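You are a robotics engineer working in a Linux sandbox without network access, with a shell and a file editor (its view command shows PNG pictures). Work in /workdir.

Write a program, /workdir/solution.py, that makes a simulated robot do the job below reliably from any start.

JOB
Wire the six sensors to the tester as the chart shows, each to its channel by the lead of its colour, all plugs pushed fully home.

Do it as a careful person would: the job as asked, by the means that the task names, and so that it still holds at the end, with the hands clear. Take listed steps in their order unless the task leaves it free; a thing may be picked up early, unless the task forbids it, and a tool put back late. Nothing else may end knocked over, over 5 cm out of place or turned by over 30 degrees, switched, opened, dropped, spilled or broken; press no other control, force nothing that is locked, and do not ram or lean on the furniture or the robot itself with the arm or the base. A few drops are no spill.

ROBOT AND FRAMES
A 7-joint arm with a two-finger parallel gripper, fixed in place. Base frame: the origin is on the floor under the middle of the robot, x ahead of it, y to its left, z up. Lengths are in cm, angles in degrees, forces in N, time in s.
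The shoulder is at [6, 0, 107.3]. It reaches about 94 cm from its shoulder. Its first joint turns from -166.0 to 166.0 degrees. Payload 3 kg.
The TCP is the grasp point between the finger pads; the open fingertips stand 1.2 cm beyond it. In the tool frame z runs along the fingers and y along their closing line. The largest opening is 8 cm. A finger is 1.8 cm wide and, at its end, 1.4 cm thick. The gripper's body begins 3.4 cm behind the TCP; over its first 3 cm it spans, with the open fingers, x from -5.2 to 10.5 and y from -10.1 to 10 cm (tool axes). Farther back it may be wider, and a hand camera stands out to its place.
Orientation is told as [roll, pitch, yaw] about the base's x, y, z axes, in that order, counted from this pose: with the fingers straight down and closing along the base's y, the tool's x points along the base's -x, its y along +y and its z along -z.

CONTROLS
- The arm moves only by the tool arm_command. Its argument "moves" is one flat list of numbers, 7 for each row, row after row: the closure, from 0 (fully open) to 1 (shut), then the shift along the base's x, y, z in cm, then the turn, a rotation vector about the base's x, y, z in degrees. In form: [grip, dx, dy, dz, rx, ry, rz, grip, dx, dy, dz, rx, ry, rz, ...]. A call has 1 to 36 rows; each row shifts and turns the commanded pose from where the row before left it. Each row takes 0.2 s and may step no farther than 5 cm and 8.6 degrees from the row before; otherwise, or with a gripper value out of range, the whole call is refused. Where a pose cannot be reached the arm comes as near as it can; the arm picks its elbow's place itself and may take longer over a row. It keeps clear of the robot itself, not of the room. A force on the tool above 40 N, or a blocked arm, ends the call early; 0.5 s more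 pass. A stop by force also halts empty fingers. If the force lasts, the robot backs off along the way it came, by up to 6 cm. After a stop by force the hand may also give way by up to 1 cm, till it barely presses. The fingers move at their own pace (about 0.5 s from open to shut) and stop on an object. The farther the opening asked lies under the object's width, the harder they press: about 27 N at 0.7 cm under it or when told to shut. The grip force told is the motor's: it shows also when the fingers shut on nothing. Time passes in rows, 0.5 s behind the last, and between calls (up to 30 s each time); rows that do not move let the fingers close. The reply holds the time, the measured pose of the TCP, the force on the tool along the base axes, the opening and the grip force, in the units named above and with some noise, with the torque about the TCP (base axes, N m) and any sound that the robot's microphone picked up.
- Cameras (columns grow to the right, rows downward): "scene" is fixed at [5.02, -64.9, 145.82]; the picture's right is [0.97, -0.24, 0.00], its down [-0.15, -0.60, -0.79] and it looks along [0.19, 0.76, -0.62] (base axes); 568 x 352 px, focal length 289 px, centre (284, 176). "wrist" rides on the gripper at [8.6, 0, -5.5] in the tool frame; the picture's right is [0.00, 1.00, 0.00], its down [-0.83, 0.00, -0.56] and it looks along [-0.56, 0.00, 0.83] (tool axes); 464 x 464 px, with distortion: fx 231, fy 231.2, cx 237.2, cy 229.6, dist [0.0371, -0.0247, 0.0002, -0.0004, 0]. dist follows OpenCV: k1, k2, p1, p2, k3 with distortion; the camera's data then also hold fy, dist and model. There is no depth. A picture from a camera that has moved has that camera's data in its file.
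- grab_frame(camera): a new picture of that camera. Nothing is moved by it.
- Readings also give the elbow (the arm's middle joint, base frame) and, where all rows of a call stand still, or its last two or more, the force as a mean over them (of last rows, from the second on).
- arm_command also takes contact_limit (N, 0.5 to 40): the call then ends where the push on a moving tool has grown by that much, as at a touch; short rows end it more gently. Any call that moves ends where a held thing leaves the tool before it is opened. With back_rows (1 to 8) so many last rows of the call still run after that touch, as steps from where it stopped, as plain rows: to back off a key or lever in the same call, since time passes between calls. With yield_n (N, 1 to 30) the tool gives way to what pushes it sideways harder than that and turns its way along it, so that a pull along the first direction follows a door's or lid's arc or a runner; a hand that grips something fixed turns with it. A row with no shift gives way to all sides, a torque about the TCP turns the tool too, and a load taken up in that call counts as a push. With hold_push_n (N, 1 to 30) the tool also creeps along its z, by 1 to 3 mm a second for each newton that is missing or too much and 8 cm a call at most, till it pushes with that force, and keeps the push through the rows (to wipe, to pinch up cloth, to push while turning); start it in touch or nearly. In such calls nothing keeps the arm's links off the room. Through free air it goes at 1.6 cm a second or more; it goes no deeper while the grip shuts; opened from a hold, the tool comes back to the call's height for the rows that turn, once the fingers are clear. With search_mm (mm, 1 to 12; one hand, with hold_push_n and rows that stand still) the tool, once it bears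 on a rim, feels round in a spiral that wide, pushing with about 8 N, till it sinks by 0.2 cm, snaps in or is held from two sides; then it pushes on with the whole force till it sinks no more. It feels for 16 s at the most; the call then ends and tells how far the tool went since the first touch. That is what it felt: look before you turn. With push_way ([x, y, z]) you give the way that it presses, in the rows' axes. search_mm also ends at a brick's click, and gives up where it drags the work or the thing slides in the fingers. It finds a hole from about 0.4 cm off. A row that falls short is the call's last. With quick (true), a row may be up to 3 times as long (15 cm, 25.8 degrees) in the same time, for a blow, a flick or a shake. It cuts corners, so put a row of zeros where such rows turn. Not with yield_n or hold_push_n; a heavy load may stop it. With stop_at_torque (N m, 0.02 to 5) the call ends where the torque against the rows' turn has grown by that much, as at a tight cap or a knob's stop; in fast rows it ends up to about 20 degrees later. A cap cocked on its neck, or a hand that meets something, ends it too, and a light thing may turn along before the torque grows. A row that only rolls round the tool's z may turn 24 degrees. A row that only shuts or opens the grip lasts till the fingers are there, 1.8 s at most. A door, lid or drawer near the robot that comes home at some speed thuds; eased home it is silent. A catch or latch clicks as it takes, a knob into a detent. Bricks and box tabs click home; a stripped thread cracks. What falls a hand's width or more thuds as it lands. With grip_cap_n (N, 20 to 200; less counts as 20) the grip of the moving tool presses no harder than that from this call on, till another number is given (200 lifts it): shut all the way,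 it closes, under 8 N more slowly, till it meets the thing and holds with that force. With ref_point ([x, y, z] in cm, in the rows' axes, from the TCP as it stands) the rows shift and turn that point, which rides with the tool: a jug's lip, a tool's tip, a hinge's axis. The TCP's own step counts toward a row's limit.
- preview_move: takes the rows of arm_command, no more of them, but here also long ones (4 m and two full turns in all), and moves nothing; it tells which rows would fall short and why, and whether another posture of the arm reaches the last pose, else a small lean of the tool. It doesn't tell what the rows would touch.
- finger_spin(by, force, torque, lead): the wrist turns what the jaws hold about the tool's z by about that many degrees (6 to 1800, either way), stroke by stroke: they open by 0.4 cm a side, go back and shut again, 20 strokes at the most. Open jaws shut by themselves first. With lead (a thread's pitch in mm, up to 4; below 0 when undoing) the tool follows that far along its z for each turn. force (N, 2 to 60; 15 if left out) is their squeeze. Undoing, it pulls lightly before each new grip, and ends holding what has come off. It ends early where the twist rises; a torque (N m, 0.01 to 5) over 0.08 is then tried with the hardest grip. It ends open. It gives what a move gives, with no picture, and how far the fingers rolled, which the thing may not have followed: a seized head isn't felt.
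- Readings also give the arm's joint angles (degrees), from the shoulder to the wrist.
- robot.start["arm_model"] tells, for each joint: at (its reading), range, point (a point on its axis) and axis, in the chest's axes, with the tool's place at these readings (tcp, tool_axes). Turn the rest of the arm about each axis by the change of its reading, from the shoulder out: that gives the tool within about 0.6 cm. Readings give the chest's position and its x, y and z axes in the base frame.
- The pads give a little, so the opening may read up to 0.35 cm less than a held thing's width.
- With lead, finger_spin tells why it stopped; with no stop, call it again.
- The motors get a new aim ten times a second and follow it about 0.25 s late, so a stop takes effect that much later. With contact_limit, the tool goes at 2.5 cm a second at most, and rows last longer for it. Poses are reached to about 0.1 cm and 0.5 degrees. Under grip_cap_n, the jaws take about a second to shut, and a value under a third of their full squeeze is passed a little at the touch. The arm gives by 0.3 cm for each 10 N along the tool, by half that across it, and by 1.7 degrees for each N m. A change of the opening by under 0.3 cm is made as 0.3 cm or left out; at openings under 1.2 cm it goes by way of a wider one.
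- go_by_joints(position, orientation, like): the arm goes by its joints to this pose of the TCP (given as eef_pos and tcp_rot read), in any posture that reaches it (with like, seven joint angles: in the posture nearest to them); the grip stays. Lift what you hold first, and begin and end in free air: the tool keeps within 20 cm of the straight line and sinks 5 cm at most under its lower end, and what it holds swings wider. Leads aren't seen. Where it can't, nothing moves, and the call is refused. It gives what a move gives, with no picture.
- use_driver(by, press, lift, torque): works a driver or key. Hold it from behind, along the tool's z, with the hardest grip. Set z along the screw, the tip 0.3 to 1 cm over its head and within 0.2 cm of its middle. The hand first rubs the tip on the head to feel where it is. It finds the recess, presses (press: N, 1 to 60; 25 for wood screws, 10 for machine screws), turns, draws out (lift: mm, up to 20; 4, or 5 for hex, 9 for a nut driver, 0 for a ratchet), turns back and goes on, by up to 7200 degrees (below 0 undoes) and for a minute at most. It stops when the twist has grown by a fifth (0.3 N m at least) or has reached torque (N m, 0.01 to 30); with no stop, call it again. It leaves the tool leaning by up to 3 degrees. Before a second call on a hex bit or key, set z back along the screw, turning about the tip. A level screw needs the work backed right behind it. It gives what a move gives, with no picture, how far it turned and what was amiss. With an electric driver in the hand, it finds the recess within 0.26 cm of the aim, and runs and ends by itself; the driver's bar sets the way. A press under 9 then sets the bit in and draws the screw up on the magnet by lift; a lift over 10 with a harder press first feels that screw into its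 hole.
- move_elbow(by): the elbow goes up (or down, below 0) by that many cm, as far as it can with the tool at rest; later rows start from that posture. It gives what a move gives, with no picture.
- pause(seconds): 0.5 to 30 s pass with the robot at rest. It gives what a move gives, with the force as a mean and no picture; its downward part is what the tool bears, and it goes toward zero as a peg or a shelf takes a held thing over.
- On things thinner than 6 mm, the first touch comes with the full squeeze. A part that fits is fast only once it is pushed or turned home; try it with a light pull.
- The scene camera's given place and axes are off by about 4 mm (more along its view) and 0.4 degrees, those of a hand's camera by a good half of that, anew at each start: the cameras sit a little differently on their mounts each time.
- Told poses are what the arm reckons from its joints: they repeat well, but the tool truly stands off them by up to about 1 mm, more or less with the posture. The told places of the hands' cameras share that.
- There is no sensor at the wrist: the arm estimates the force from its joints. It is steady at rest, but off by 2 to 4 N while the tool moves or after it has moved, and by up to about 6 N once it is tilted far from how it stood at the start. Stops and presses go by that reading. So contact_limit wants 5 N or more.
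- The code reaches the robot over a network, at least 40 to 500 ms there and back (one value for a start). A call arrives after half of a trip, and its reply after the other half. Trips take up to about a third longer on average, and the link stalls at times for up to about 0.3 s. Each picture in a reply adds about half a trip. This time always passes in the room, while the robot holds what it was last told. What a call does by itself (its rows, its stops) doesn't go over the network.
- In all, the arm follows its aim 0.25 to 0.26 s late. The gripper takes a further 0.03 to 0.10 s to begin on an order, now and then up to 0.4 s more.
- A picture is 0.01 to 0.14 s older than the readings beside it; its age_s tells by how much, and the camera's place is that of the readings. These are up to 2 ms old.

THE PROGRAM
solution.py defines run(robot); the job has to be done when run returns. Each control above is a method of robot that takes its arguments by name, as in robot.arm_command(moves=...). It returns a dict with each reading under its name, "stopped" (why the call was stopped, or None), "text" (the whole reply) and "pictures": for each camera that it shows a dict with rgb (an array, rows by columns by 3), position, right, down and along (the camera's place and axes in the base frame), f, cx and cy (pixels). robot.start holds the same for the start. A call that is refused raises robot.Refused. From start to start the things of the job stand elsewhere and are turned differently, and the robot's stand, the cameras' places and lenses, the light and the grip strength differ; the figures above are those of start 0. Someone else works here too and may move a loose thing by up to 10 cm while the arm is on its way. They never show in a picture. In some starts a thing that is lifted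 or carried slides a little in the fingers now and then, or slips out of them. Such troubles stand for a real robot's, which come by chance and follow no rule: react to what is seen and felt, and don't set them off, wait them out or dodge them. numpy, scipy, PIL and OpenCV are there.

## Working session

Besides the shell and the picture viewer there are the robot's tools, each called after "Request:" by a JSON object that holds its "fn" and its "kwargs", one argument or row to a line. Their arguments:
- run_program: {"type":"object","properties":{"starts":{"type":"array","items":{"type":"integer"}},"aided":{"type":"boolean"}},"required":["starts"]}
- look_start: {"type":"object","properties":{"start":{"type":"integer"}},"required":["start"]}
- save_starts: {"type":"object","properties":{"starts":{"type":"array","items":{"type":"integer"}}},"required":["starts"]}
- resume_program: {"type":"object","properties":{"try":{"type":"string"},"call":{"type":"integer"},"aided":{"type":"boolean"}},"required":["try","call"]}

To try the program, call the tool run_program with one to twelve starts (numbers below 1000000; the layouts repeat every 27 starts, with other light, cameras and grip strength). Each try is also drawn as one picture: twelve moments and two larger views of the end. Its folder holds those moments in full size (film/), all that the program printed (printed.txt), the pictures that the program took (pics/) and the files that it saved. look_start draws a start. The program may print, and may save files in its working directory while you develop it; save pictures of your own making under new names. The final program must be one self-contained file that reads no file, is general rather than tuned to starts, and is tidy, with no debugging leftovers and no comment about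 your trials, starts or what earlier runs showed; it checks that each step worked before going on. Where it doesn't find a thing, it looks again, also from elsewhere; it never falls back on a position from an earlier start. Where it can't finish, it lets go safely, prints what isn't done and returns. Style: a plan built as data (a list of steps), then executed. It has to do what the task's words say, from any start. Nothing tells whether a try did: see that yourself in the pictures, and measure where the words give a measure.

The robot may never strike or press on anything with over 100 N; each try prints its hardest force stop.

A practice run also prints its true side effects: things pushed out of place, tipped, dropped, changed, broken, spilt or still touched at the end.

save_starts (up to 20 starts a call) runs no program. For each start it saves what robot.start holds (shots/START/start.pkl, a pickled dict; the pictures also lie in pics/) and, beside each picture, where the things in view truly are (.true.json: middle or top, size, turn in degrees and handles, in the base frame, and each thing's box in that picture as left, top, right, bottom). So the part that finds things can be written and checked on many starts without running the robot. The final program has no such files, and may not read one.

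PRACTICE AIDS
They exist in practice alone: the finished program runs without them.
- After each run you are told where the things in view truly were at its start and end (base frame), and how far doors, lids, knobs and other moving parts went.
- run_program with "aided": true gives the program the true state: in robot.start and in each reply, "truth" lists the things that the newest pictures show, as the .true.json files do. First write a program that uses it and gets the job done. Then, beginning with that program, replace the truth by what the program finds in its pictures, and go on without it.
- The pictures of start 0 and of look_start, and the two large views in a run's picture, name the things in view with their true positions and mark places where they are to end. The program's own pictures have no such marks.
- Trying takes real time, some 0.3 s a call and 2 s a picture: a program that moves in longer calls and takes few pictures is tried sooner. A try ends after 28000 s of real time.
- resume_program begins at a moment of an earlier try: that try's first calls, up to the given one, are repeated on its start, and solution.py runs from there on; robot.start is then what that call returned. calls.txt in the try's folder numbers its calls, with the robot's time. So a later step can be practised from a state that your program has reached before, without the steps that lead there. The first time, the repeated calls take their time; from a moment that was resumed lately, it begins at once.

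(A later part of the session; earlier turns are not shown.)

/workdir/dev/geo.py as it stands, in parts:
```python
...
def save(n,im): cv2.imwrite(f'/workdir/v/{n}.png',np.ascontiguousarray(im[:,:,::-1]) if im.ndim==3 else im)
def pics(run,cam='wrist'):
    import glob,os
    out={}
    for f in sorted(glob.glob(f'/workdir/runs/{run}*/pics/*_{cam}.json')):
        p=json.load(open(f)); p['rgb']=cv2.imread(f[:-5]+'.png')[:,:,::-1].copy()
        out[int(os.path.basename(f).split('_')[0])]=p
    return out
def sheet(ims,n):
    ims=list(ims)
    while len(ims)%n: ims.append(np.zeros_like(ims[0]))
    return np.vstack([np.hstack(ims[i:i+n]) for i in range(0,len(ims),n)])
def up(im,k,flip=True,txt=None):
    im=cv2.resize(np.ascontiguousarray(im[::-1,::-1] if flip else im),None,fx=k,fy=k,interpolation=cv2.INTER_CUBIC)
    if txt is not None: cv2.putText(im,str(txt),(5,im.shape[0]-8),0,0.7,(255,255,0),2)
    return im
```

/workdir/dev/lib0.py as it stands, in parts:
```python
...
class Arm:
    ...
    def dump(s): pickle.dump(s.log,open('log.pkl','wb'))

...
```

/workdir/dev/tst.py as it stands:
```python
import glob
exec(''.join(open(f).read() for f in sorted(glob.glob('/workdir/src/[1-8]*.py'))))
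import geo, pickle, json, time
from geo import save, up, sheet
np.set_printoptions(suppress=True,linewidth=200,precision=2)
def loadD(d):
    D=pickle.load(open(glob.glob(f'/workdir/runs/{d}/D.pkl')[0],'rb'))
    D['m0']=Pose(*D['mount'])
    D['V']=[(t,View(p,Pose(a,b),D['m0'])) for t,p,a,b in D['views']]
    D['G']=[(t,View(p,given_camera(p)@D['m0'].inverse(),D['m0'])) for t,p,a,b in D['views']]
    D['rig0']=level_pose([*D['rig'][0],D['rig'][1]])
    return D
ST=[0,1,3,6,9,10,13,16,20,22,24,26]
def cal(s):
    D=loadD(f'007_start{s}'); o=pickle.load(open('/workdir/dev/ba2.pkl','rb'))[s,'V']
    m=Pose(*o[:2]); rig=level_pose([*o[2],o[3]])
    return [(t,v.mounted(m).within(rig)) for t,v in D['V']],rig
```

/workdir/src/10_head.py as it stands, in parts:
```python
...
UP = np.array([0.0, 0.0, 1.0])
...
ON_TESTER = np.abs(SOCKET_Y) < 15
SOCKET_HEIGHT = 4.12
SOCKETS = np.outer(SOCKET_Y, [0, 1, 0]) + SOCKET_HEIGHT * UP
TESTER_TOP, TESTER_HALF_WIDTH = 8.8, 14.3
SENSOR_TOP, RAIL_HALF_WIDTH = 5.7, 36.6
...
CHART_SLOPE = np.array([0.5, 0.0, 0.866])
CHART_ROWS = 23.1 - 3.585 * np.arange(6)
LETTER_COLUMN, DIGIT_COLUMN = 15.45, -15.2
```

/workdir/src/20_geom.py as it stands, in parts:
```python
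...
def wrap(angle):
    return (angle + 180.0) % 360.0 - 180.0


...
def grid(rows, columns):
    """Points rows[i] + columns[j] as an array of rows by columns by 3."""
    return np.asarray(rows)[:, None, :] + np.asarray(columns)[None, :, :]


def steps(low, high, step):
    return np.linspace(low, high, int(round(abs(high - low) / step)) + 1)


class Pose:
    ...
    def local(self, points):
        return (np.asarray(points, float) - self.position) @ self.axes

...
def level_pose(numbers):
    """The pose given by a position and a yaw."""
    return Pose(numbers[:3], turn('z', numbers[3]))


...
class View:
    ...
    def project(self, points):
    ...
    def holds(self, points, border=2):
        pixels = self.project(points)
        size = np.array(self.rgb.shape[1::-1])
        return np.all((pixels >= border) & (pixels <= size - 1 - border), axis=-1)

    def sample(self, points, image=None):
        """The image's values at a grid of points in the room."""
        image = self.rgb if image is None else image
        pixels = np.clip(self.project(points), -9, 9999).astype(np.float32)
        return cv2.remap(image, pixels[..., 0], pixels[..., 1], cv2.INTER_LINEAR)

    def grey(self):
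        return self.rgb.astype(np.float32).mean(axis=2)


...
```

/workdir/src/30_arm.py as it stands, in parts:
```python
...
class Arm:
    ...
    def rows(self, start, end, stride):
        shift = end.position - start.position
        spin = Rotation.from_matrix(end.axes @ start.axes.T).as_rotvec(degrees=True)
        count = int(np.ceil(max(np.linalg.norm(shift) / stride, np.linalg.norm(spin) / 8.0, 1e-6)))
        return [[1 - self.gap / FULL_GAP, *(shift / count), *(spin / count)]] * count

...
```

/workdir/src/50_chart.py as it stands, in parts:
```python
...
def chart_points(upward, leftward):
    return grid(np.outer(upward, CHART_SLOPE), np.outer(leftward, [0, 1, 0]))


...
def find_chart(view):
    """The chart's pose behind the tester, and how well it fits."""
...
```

View /workdir/v/a.png

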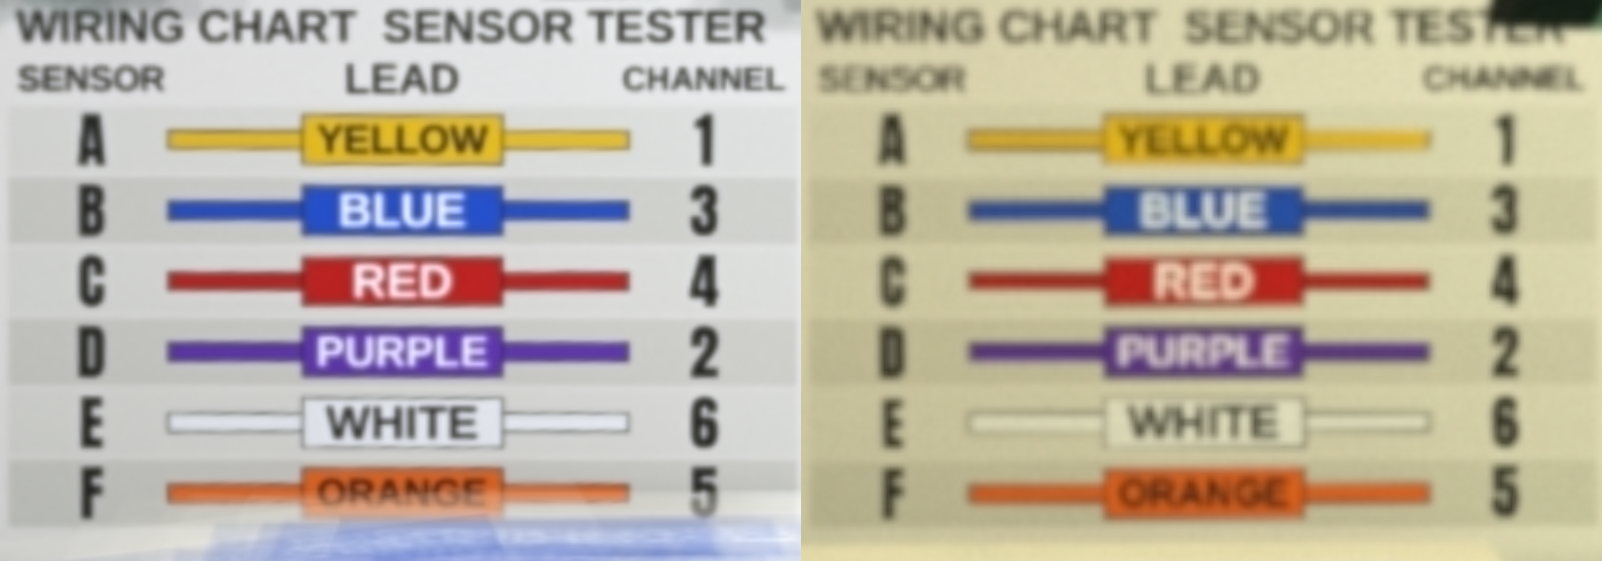

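```bash
cd /workdir && sed -i 's/CHART_ROWS = 23.1 - 3.585/CHART_ROWS = 23.0 - 3.54/' src/10_head.py && cat >> src/10_head.py <<'E'
# Strokes of its signs; each pair of digits is a point, rightward and upward, from 0 to 9.
STROKES = {'A': ['00 39 69 90', '12 82'], 'B': ['05 65 97 98 69 09 00 60 91 93 65'],
           'C': ['97 98 69 39 08 01 30 60 91 93'], 'D': ['00 09 69 98 91 60 00'],
           'E': ['99 19 10 90', '15 75'], 'F': ['99 19 10', '15 75'],
           '1': ['18 69 60'], '2': ['07 08 39 69 98 96 02 00 90'],
           '3': ['08 39 69 98 96 55 35 55 94 91 60 30 01 02'], '4': ['70 79 59 03 02 92'],
           '5': ['89 19 05 56 95 91 60 30 01 02'], '6': ['98 69 39 08 01 30 60 91 94 65 05']}
PRINT_COLOURS = {'yellow': (1.0, 0.85, 0.25), 'blue': (0.2, 0.35, 0.9), 'red': (0.8, 0.17, 0.17),
                 'purple': (0.45, 0.27, 0.78), 'white': (1.0, 1.0, 1.0), 'orange': (1.05, 0.5, 0.22)}
E
cat >> src/50_chart.py <<'E'


def sign_fits(view, chart, row, column, signs):
    """How much the sign in one place of the chart looks like each of `signs`."""
    step = 0.05
    patch = view.sample(chart(chart_points(row + steps(1.75, -1.75, step), column + steps(1.25, -1.25, step))),
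                        -view.grey())
    fits = []
    for sign in signs:
        drawn = np.zeros((59, 37), np.float32)
        for stroke in STROKES[sign]:
            points = [(18 + 2.0 * (int(x) - 4.5), 29 - 4.7 * (int(y) - 4.5)) for x, y in stroke.split()]
            cv2.polylines(drawn, [np.round(points).astype(np.int32)], False, 1.0, 7)
        fits.append(max(cv2.matchTemplate(patch, cv2.GaussianBlur(drawn, (0, 0), blur), cv2.TM_CCOEFF_NORMED).max()
                        for blur in (2.5, 4.0)))
    return fits


def colour_fits(view, chart, row):
    """How much the bar in one row of the chart looks like each colour."""
    along = np.r_[steps(6, 10.5, 0.25), steps(-6, -10.5, 0.25)]
    bar = view.sample(chart(chart_points(row + steps(-0.1, 0.2, 0.1), along)))
    paper = view.sample(chart(chart_points(row + np.array([1.1, -1.1]), along)))
    tint = np.median(bar, axis=(0, 1)) / np.maximum(np.median(paper, axis=(0, 1)), 1)
    return [1 - np.linalg.norm(tint - colour) for colour in PRINT_COLOURS.values()]


def match_rows(fits):
    """The best one-to-one choice for the rows, and its lead over the next best."""
    orders = np.array(list(itertools.permutations(range(len(fits)))))
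    totals = fits[np.arange(len(fits)), orders].sum(axis=1)
    second, best = np.argsort(totals)[-2:]
    return orders[best], totals[best] - totals[second]


def chart_evidence(view):
    """Fits of letters, colours and digits for each row of the chart; zero for hidden rows."""
    chart, fit = find_chart(view)
    evidence = np.zeros((3, len(CHART_ROWS), 6))
    for index, row in enumerate(CHART_ROWS if fit > 0.55 else []):
        sight = chart((row - 1.3) * CHART_SLOPE) - view.camera.position
        if (view.camera.position + sight * (TESTER_DEPTH - view.camera.position[0]) / sight[0])[2] > TESTER_TOP:
            evidence[:, index] = [sign_fits(view, chart, row, LETTER_COLUMN, SENSORS),
                                  colour_fits(view, chart, row),
                                  sign_fits(view, chart, row, DIGIT_COLUMN, CHANNELS)]
    return evidence
E
sed -i 's/^TESTER_TOP, TESTER_HALF_WIDTH = 8.8, 14.3/TESTER_TOP, TESTER_HALF_WIDTH, TESTER_DEPTH = 8.8, 14.3, 13.0/; s/^SOCKET_HEIGHT = 4.12/SENSORS, CHANNELS, SOCKET_NAMES = "ABCDEF", "123456", "ABC123456DEF"\nSOCKET_HEIGHT = 4.12/' src/10_head.py; sed -i "s/\"ABCDEF\", \"123456\", \"ABC123456DEF\"/'ABCDEF', '123456', 'ABC123456DEF'/" src/10_head.py
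cd dev; cat > x.py <<'E'
from tst import *
for s in ST:
    V,rig=cal(s)
    for tag in ('chart','lid'):
        v=dict(V)[tag]
        E=chart_evidence(v)
        r=[match_rows(e) for e in E]
        print(s,tag,[(''.join(map(str,a)),round(b,2)) for a,b in r],(E[0].sum(1)>0).sum(),[e[np.arange(5),a[:5]].min().round(2) for e,(a,b) in zip(E,r)])
E
python3 x.py | sed 's/np.float64//g'
```

```text
0 chart [('012345', (0.12)), ('012345', (0.49)), ('023154', (0.16))] 6 [(0.91), (0.84), (0.91)]
0 lid [('012345', (0.11)), ('012345', (0.32)), ('023154', (0.13))] 5 [(0.91), (0.87), (0.93)]
1 chart [('012345', (0.11)), ('012345', (0.5)), ('023154', (0.19))] 6 [(0.9), (0.8), (0.93)]
1 lid [('012345', (0.09)), ('012345', (0.31)), ('023154', (0.13))] 5 [(0.9), (0.83), (0.9)]
3 chart [('012345', (0.08)), ('012345', (0.31)), ('023154', (0.12))] 5 [(0.91), (0.8), (0.9)]
3 lid [('543210', (0.0)), ('543210', (0.0)), ('543210', (0.0))] 0 [(0.0), (0.0), (0.0)]
6 chart [('012345', (0.09)), ('012345', (0.32)), ('023154', (0.11))] 5 [(0.91), (0.83), (0.93)]
6 lid [('012543', (0.06)), ('012345', (0.32)), ('023154', (0.12))] 5 [(0.39), (0.84), (0.93)]
9 chart [('012345', (0.11)), ('012345', (0.44)), ('023154', (0.03))] 6 [(0.88), (0.86), (0.94)]
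9 lid [('543210', (0.0)), ('543210', (0.0)), ('543210', (0.0))] 0 [(0.0), (0.0), (0.0)]
10 chart [('012345', (0.08)), ('012345', (0.34)), ('023154', (0.12))] 5 [(0.94), (0.82), (0.91)]
10 lid [('031542', (0.02)), ('012345', (0.32)), ('023154', (0.12))] 5 [(0.5), (0.86), (0.94)]
13 chart [('012345', (0.07)), ('012345', (0.35)), ('023154', (0.13))] 6 [(0.83), (0.84), (0.93)]
13 lid [('012345', (0.03)), ('012345', (0.23)), ('013254', (0.06))] 5 [(0.85), (0.85), (0.56)]
16 chart [('012345', (0.1)), ('012345', (0.32)), ('023154', (0.13))] 5 [(0.93), (0.81), (0.93)]
16 lid [('012345', (0.1)), ('012345', (0.31)), ('023154', (0.11))] 5 [(0.72), (0.82), (0.94)]
20 chart [('012345', (0.1)), ('012345', (0.31)), ('023154', (0.14))] 5 [(0.92), (0.77), (0.9)]
20 lid [('543210', (0.0)), ('543210', (0.0)), ('543210', (0.0))] 0 [(0.0), (0.0), (0.0)]
22 chart [('012345', (0.13)), ('012345', (0.44)), ('023154', (0.16))] 6 [(0.9), (0.83), (0.93)]
22 lid [('543210', (0.0)), ('543210', (0.0)), ('543210', (0.0))] 0 [(0.0), (0.0), (0.0)]
24 chart [('012345', (0.11)), ('012345', (0.41)), ('023154', (0.16))] 6 [(0.86), (0.87), (0.93)]
24 lid [('012345', (0.04)), ('012345', (0.24)), ('023154', (0.09))] 5 [(0.84), (0.87), (0.92)]
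26 chart [('012345', (0.1)), ('012345', (0.28)), ('023154', (0.12))] 5 [(0.91), (0.8), (0.93)]
26 lid [('543210', (0.0)), ('543210', (0.0)), ('543210', (0.0))] 0 [(0.0), (0.0), (0.0)]
```

```bash
cd /workdir && ls runs/007_start3/pics | head -8; python3 - <<'E'
p='/workdir/src/50_chart.py'; s=open(p).read()
s=s.replace('''    return fits


def colour_fits''','''    return np.array(fits) * (max(fits) > 0.85)


def colour_fits''').replace("each of `signs`.","each of `signs`; zero if like none.").replace("(row - 1.3) * CHART_SLOPE)","(row - 1.5) * CHART_SLOPE)")
open(p,'w').write(s)
import json,glob,numpy as np
for s in range(27):
    n=set()
    for f in glob.glob(f'/workdir/shots/{s}/pics/*.true.json'):
        for t in json.load(open(f))['things']:
            if 'plug' in t['name']: n.add((t['name'],*t['centre']))
    print(len(n),end=' ')
E
cd dev; python3 x.py | sed 's/np.float64//g' | grep chart; cat > x.py <<'E'
from tst import *
ims=[]
for s in ST:
    V,rig=cal(s)
    P=grid(np.outer(steps(2,-36,0.125),[1,0,0]),np.outer(steps(55,-55,0.125),[0,1,0]))+0.7*UP
    vs=[v for t,v in V if t=='over']
    w=[np.where(v.holds(P),-np.abs(P[...,1]-v.camera.position[1]),-1e3) for v in vs]
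    k=np.argmax(w,0); im=np.choose(k[...,None],[v.sample(P) for v in vs])
    cv2.putText(im,str(s),(5,20),0,0.7,(255,255,0),2); ims.append(im)
save('a',sheet(ims,2))
E
python3 x.py
```

```text
000_scene.json
000_scene.png
000_wrist.json
000_wrist.png
002_wrist.json
002_wrist.png
005_wrist.json
005_wrist.png
10 10 10 5 10 7 10 10 10 10 10 9 10 10 10 10 10 10 10 10 10 10 10 10 10 10 10 0 chart [('012345', (0.12)), ('012345', (0.49)), ('023154', (0.16))] 6 [(0.91), (0.84), (0.91)]
1 chart [('012345', (0.11)), ('012345', (0.5)), ('023154', (0.19))] 6 [(0.9), (0.8), (0.93)]
3 chart [('012345', (0.08)), ('012345', (0.31)), ('023154', (0.12))] 5 [(0.91), (0.8), (0.9)]
6 chart [('012345', (0.09)), ('012345', (0.32)), ('023154', (0.11))] 5 [(0.91), (0.83), (0.93)]
9 chart [('012345', (0.08)), ('012345', (0.29)), ('023154', (0.14))] 5 [(0.88), (0.86), (0.94)]
10 chart [('012345', (0.08)), ('012345', (0.34)), ('023154', (0.12))] 5 [(0.94), (0.82), (0.91)]
13 chart [('012345', (0.07)), ('012345', (0.35)), ('023154', (0.13))] 6 [(0.83), (0.84), (0.93)]
16 chart [('012345', (0.1)), ('012345', (0.32)), ('023154', (0.13))] 5 [(0.93), (0.81), (0.93)]
20 chart [('012345', (0.1)), ('012345', (0.31)), ('023154', (0.14))] 5 [(0.92), (0.77), (0.9)]
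22 chart [('012345', (0.13)), ('012345', (0.44)), ('023154', (0.16))] 6 [(0.9), (0.83), (0.93)]
24 chart [('012345', (0.11)), ('012345', (0.41)), ('023154', (0.16))] 6 [(0.86), (0.87), (0.93)]
26 chart [('012345', (0.1)), ('012345', (0.28)), ('023154', (0.12))] 5 [(0.91), (0.8), (0.93)]
```

View /workdir/v/a.png

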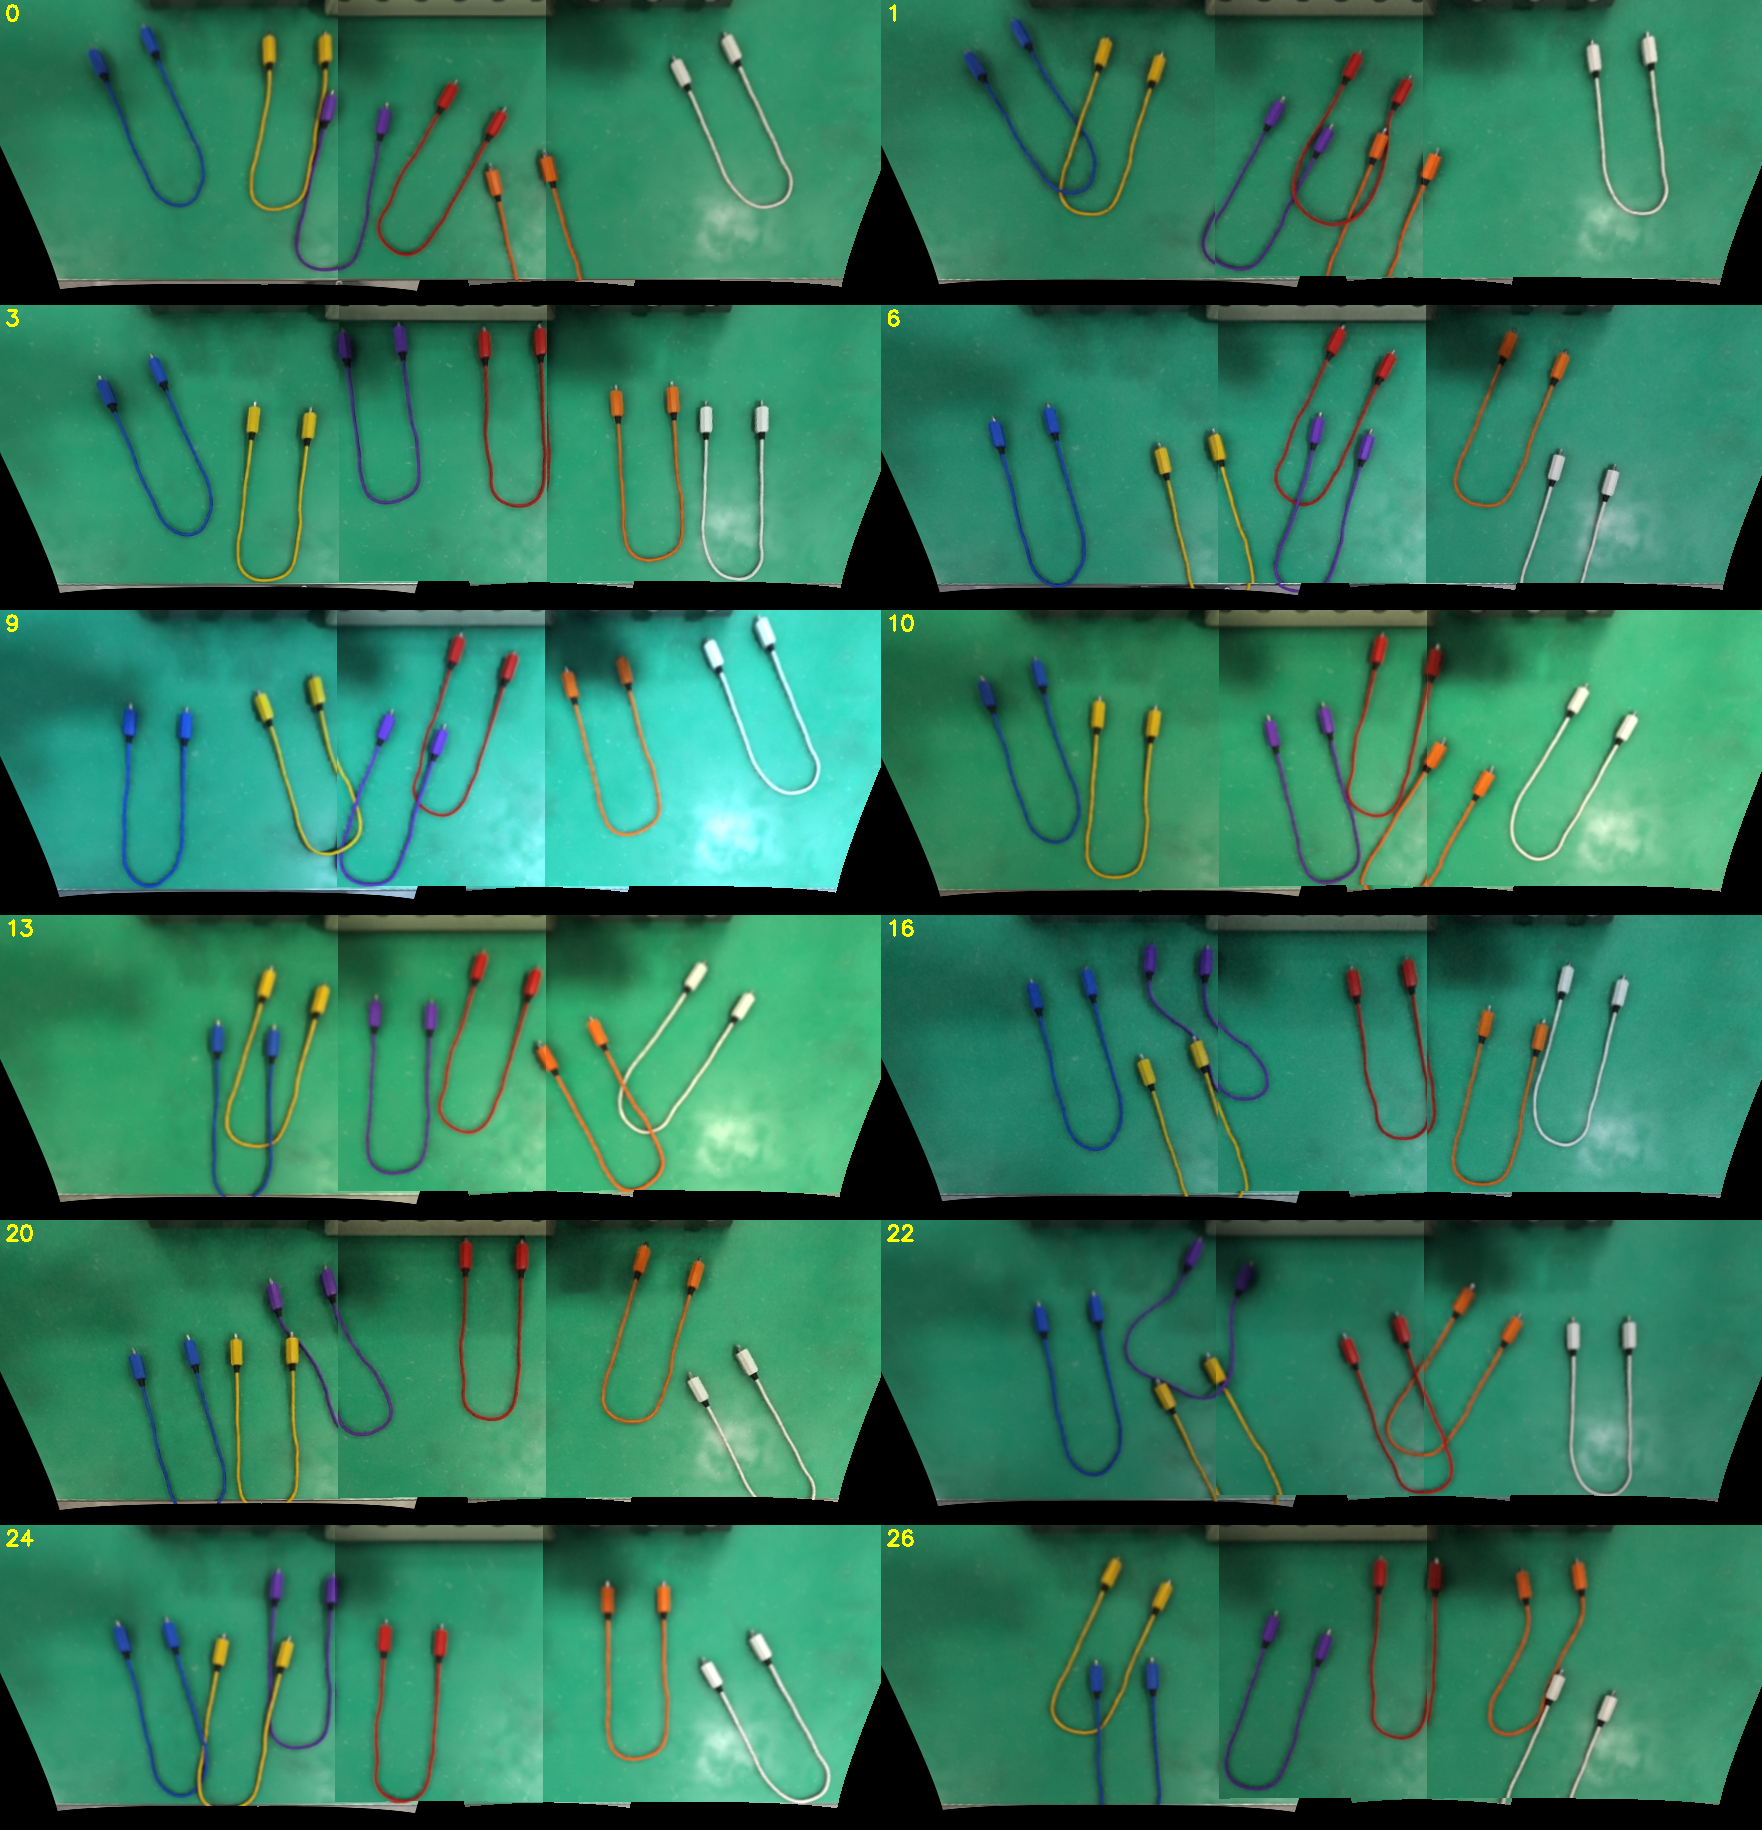

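```bash
cd /workdir/dev && cat >> tst.py <<'E'
def truth(s,rig):
    n={}
    for f in glob.glob(f'/workdir/shots/{s%27}/pics/*.true.json'):
        for t in json.load(open(f))['things']:
            if 'plug' in t['name']: n[(t['name'],*t['centre'])]=t
    return [(t['name'].split()[0],rig.local(t['centre']),wrap(t['yaw']+90-rig.yaw),t['tilt']) for t in n.values()]
E
cat > x.py <<'E'
from tst import *
import matplotlib; matplotlib.use('Agg'); import matplotlib.pyplot as plt
fig,ax=plt.subplots(1,3,figsize=(18,6))
S=[]
for s in ST:
    V,rig=cal(s); T=truth(s,rig)
    v=dict(V)['lid']; lid=np.median(v.sample(grid(np.outer(steps(5,8,.2),[1,0,0]),np.outer(steps(-8,8,.2),[0,1,0]))+8.8*UP),axis=(0,1))
    mats=[np.median(v.rgb[250:],axis=(0,1)) for t,v in V if t=='over']
    print(s,lid,(lid/lid[1]),np.array([m/m[1] for m in mats]).ravel(),np.array([m[1] for m in mats]))
    for t,v in V:
        if t not in('over','cal'): continue
        def add(n,c): S.append((s,n,c,lid))
        for n,p,yaw,_ in T:
            P=level_pose([*p,yaw])(grid(np.outer(steps(-1,1,.5),[1,0,0]),np.outer(steps(-.4,.4,.2),[0,1,0]))+0.3*UP)
            if v.holds(P).all() and v.project(P)[...,1].max()<290:
                for c in v.sample(P).reshape(-1,3): add(n,c)
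        if t=='over':
            for c in v.rgb[10:240:12,10:460:12].reshape(-1,3): add('mat',c)
pickle.dump(S,open('cols.pkl','wb'))
col=dict(mat='g',white='k',yellow='gold',blue='b',red='r',purple='m',orange='darkorange')
for n in col:
    C=np.array([c/(l/l[1]) for s,m,c,l in S if m==n],float); L=np.array([l[1] for s,m,c,l in S if m==n])
    mx=C.max(1,keepdims=True); c=C/(C.sum(1,keepdims=True)+15)
    a=(c[:,0]-c[:,1]); b=(c[:,2]-(c[:,0]+c[:,1])/2)
    ax[0].plot(a,b,'.',c=col[n],ms=1); ax[1].plot(a,C.sum(1)/3/L,'.',c=col[n],ms=1)
    ax[2].plot(np.degrees(np.arctan2(b,a)),np.hypot(a,b),'.',c=col[n],ms=1)
for a in ax: a.grid()
plt.tight_layout(); plt.savefig('/workdir/v/a.png',dpi=90)
E
rm ../v/a.png; python3 x.py
```

```text
Traceback (most recent call last):
  File "/workdir/dev/x.py", line 2, in <module>
    import matplotlib; matplotlib.use('Agg'); import matplotlib.pyplot as plt
    ^^^^^^^^^^^^^^^^^
ModuleNotFoundError: No module named 'matplotlib'
```

View /workdir/v/a.png

```text
The path /workdir/v/a.png does not exist. Please provide a valid path.
```

```bash
cd /workdir/dev && cat >> geo.py <<'E'
def scatter(sets,xr,yr,n=600):
    im=np.full((n,n,3),255,np.uint8)
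    for k in range(11):
        q=int(k*(n-1)/10); im[q]=225; im[:,q]=225
        cv2.putText(im,f'{xr[0]+(xr[1]-xr[0])*k/10:.3g}',(q,n-4),0,0.35,(0,0,0)); cv2.putText(im,f'{yr[1]-(yr[1]-yr[0])*k/10:.3g}',(2,q+10),0,0.35,(0,0,0))
    for x,y,c in sets:
        i=np.clip((yr[1]-y)/(yr[1]-yr[0])*(n-1),0,n-1).astype(int); j=np.clip((x-xr[0])/(xr[1]-xr[0])*(n-1),0,n-1).astype(int)
        im[i,j]=c
    return im
E
python3 - <<'E'
s=open('x.py').read()
s=s.replace("import matplotlib; matplotlib.use('Agg'); import matplotlib.pyplot as plt\nfig,ax=plt.subplots(1,3,figsize=(18,6))\n","")
s=s[:s.index('col=dict')]+'''
col=dict(mat=(0,160,0),white=(0,0,0),yellow=(200,180,0),blue=(0,0,255),red=(255,0,0),purple=(160,0,200),orange=(255,120,0))
A,B,Cc=[],[],[]
for n in col:
    C=np.array([c/(l/l[1]) for s,m,c,l in S if m==n],float); L=np.array([l[1] for s,m,c,l in S if m==n])
    c=C/(C.sum(1,keepdims=True)+15)
    a=(c[:,0]-c[:,1]); b=(c[:,2]-(c[:,0]+c[:,1])/2)
    A.append((a,b,col[n])); B.append((a,C.sum(1)/3/L,col[n]))
save('a',np.hstack([geo.scatter(A,(-.6,.9),(-.6,.6),750),geo.scatter(B,(-.6,.9),(0,1.5),750)]))
'''
open('x.py','w').write(s)
E
python3 x.py
```

```text
0 [195. 185. 159.] [1.05 1.   0.86] [0.67 1.   0.8  0.77 1.   0.84 0.62 1.   0.84] [115. 110. 116.]
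1 [202. 190. 163.] [1.06 1.   0.86] [0.72 1.   0.88 0.87 1.   0.89 0.63 1.   0.82] [104. 110. 130.]
3 [202. 206. 184.] [0.98 1.   0.89] [0.66 1.   0.89 0.8  1.   0.9  0.64 1.   0.84] [122. 123. 137.]
6 [216. 210. 196.] [1.03 1.   0.93] [0.71 1.   0.94 0.77 1.   0.91 0.55 1.   0.88] [111. 127. 123.]
9 [220. 254. 255.] [0.87 1.   1.  ] [0.58 1.   1.02 0.6  1.   0.99 0.46 1.   0.99] [129. 156. 180.]
10 [243. 230. 190.] [1.06 1.   0.83] [0.75 1.   0.8  0.85 1.   0.78 0.65 1.   0.76] [114. 135. 164.]
13 [253. 241. 190.] [1.05 1.   0.79] [0.71 1.   0.77 0.84 1.   0.76 0.65 1.   0.76] [130. 138. 156.]
16 [172. 181. 172.] [0.95 1.   0.95] [0.64 1.   0.96 0.73 1.   0.93 0.58 1.   0.93] [ 99. 108. 117.]
20 [204. 193. 159.] [1.06 1.   0.82] [0.74 1.   0.8  0.85 1.   0.82 0.65 1.   0.79] [107. 109. 125.]
22 [192. 187. 170.] [1.03 1.   0.91] [0.71 1.   0.91 0.8  1.   0.92 0.59 1.   0.87] [ 90.  95. 113.]
24 [235. 228. 203.] [1.03 1.   0.89] [0.7  1.   0.88 0.84 1.   0.86 0.63 1.   0.83] [127. 137. 158.]
26 [179. 167. 141.] [1.07 1.   0.84] [0.79 1.   0.85 0.9  1.   0.89 0.62 1.   0.8 ] [109. 101. 122.]
```

View /workdir/v/a.png

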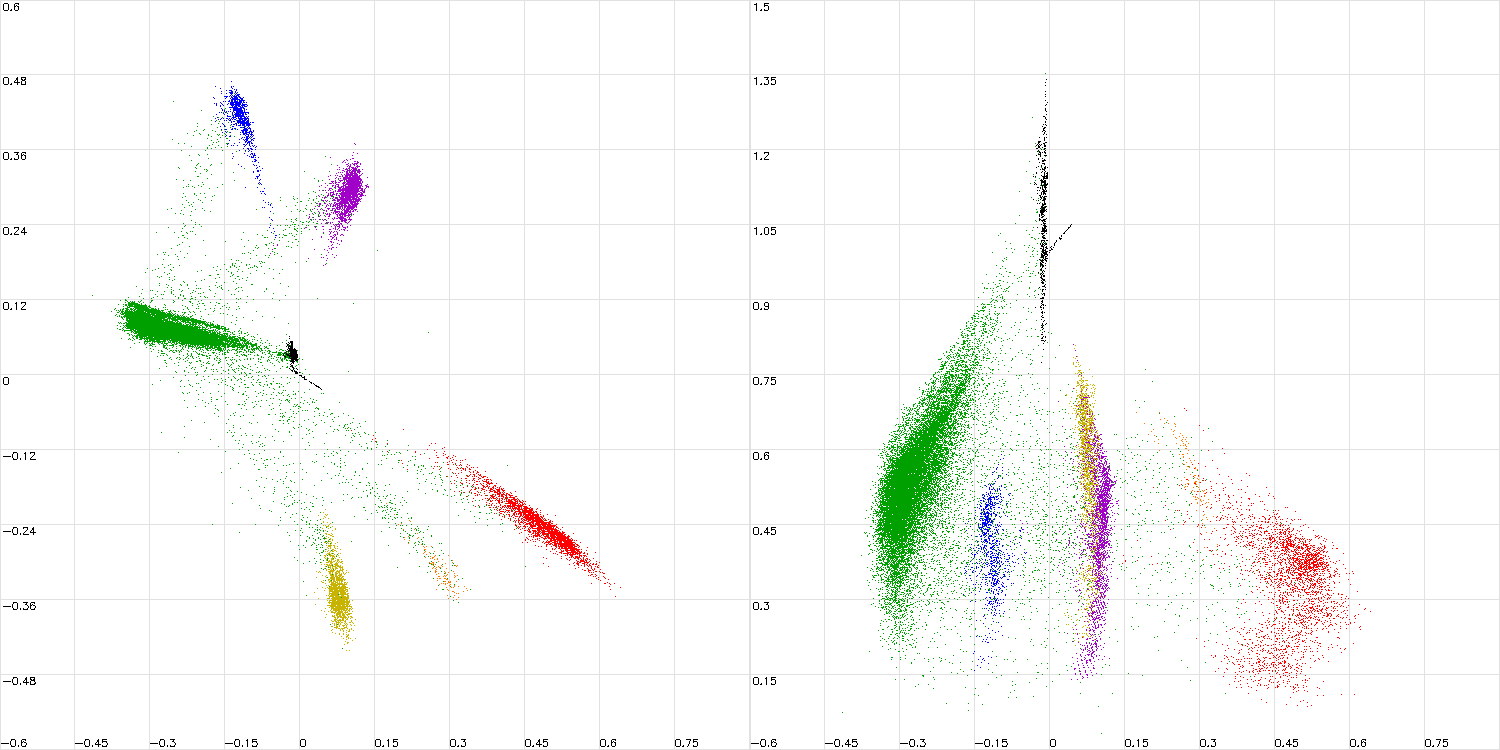

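```bash
cd /workdir/dev && cat > x.py <<'E'
from geo import *
P=pics('006'); print(list(P))
ks=list(P)[-12:]
save('a',sheet([up(P[k]['rgb'][150:400,107:357],1.8,txt=k) for k in ks],4))
E
rm ../v/a.png; python3 x.py
```

```text
[0, 3, 6, 8, 10, 14, 27, 31, 33, 36, 38, 41, 43, 45, 48, 51, 54, 56, 58, 61, 63]
```

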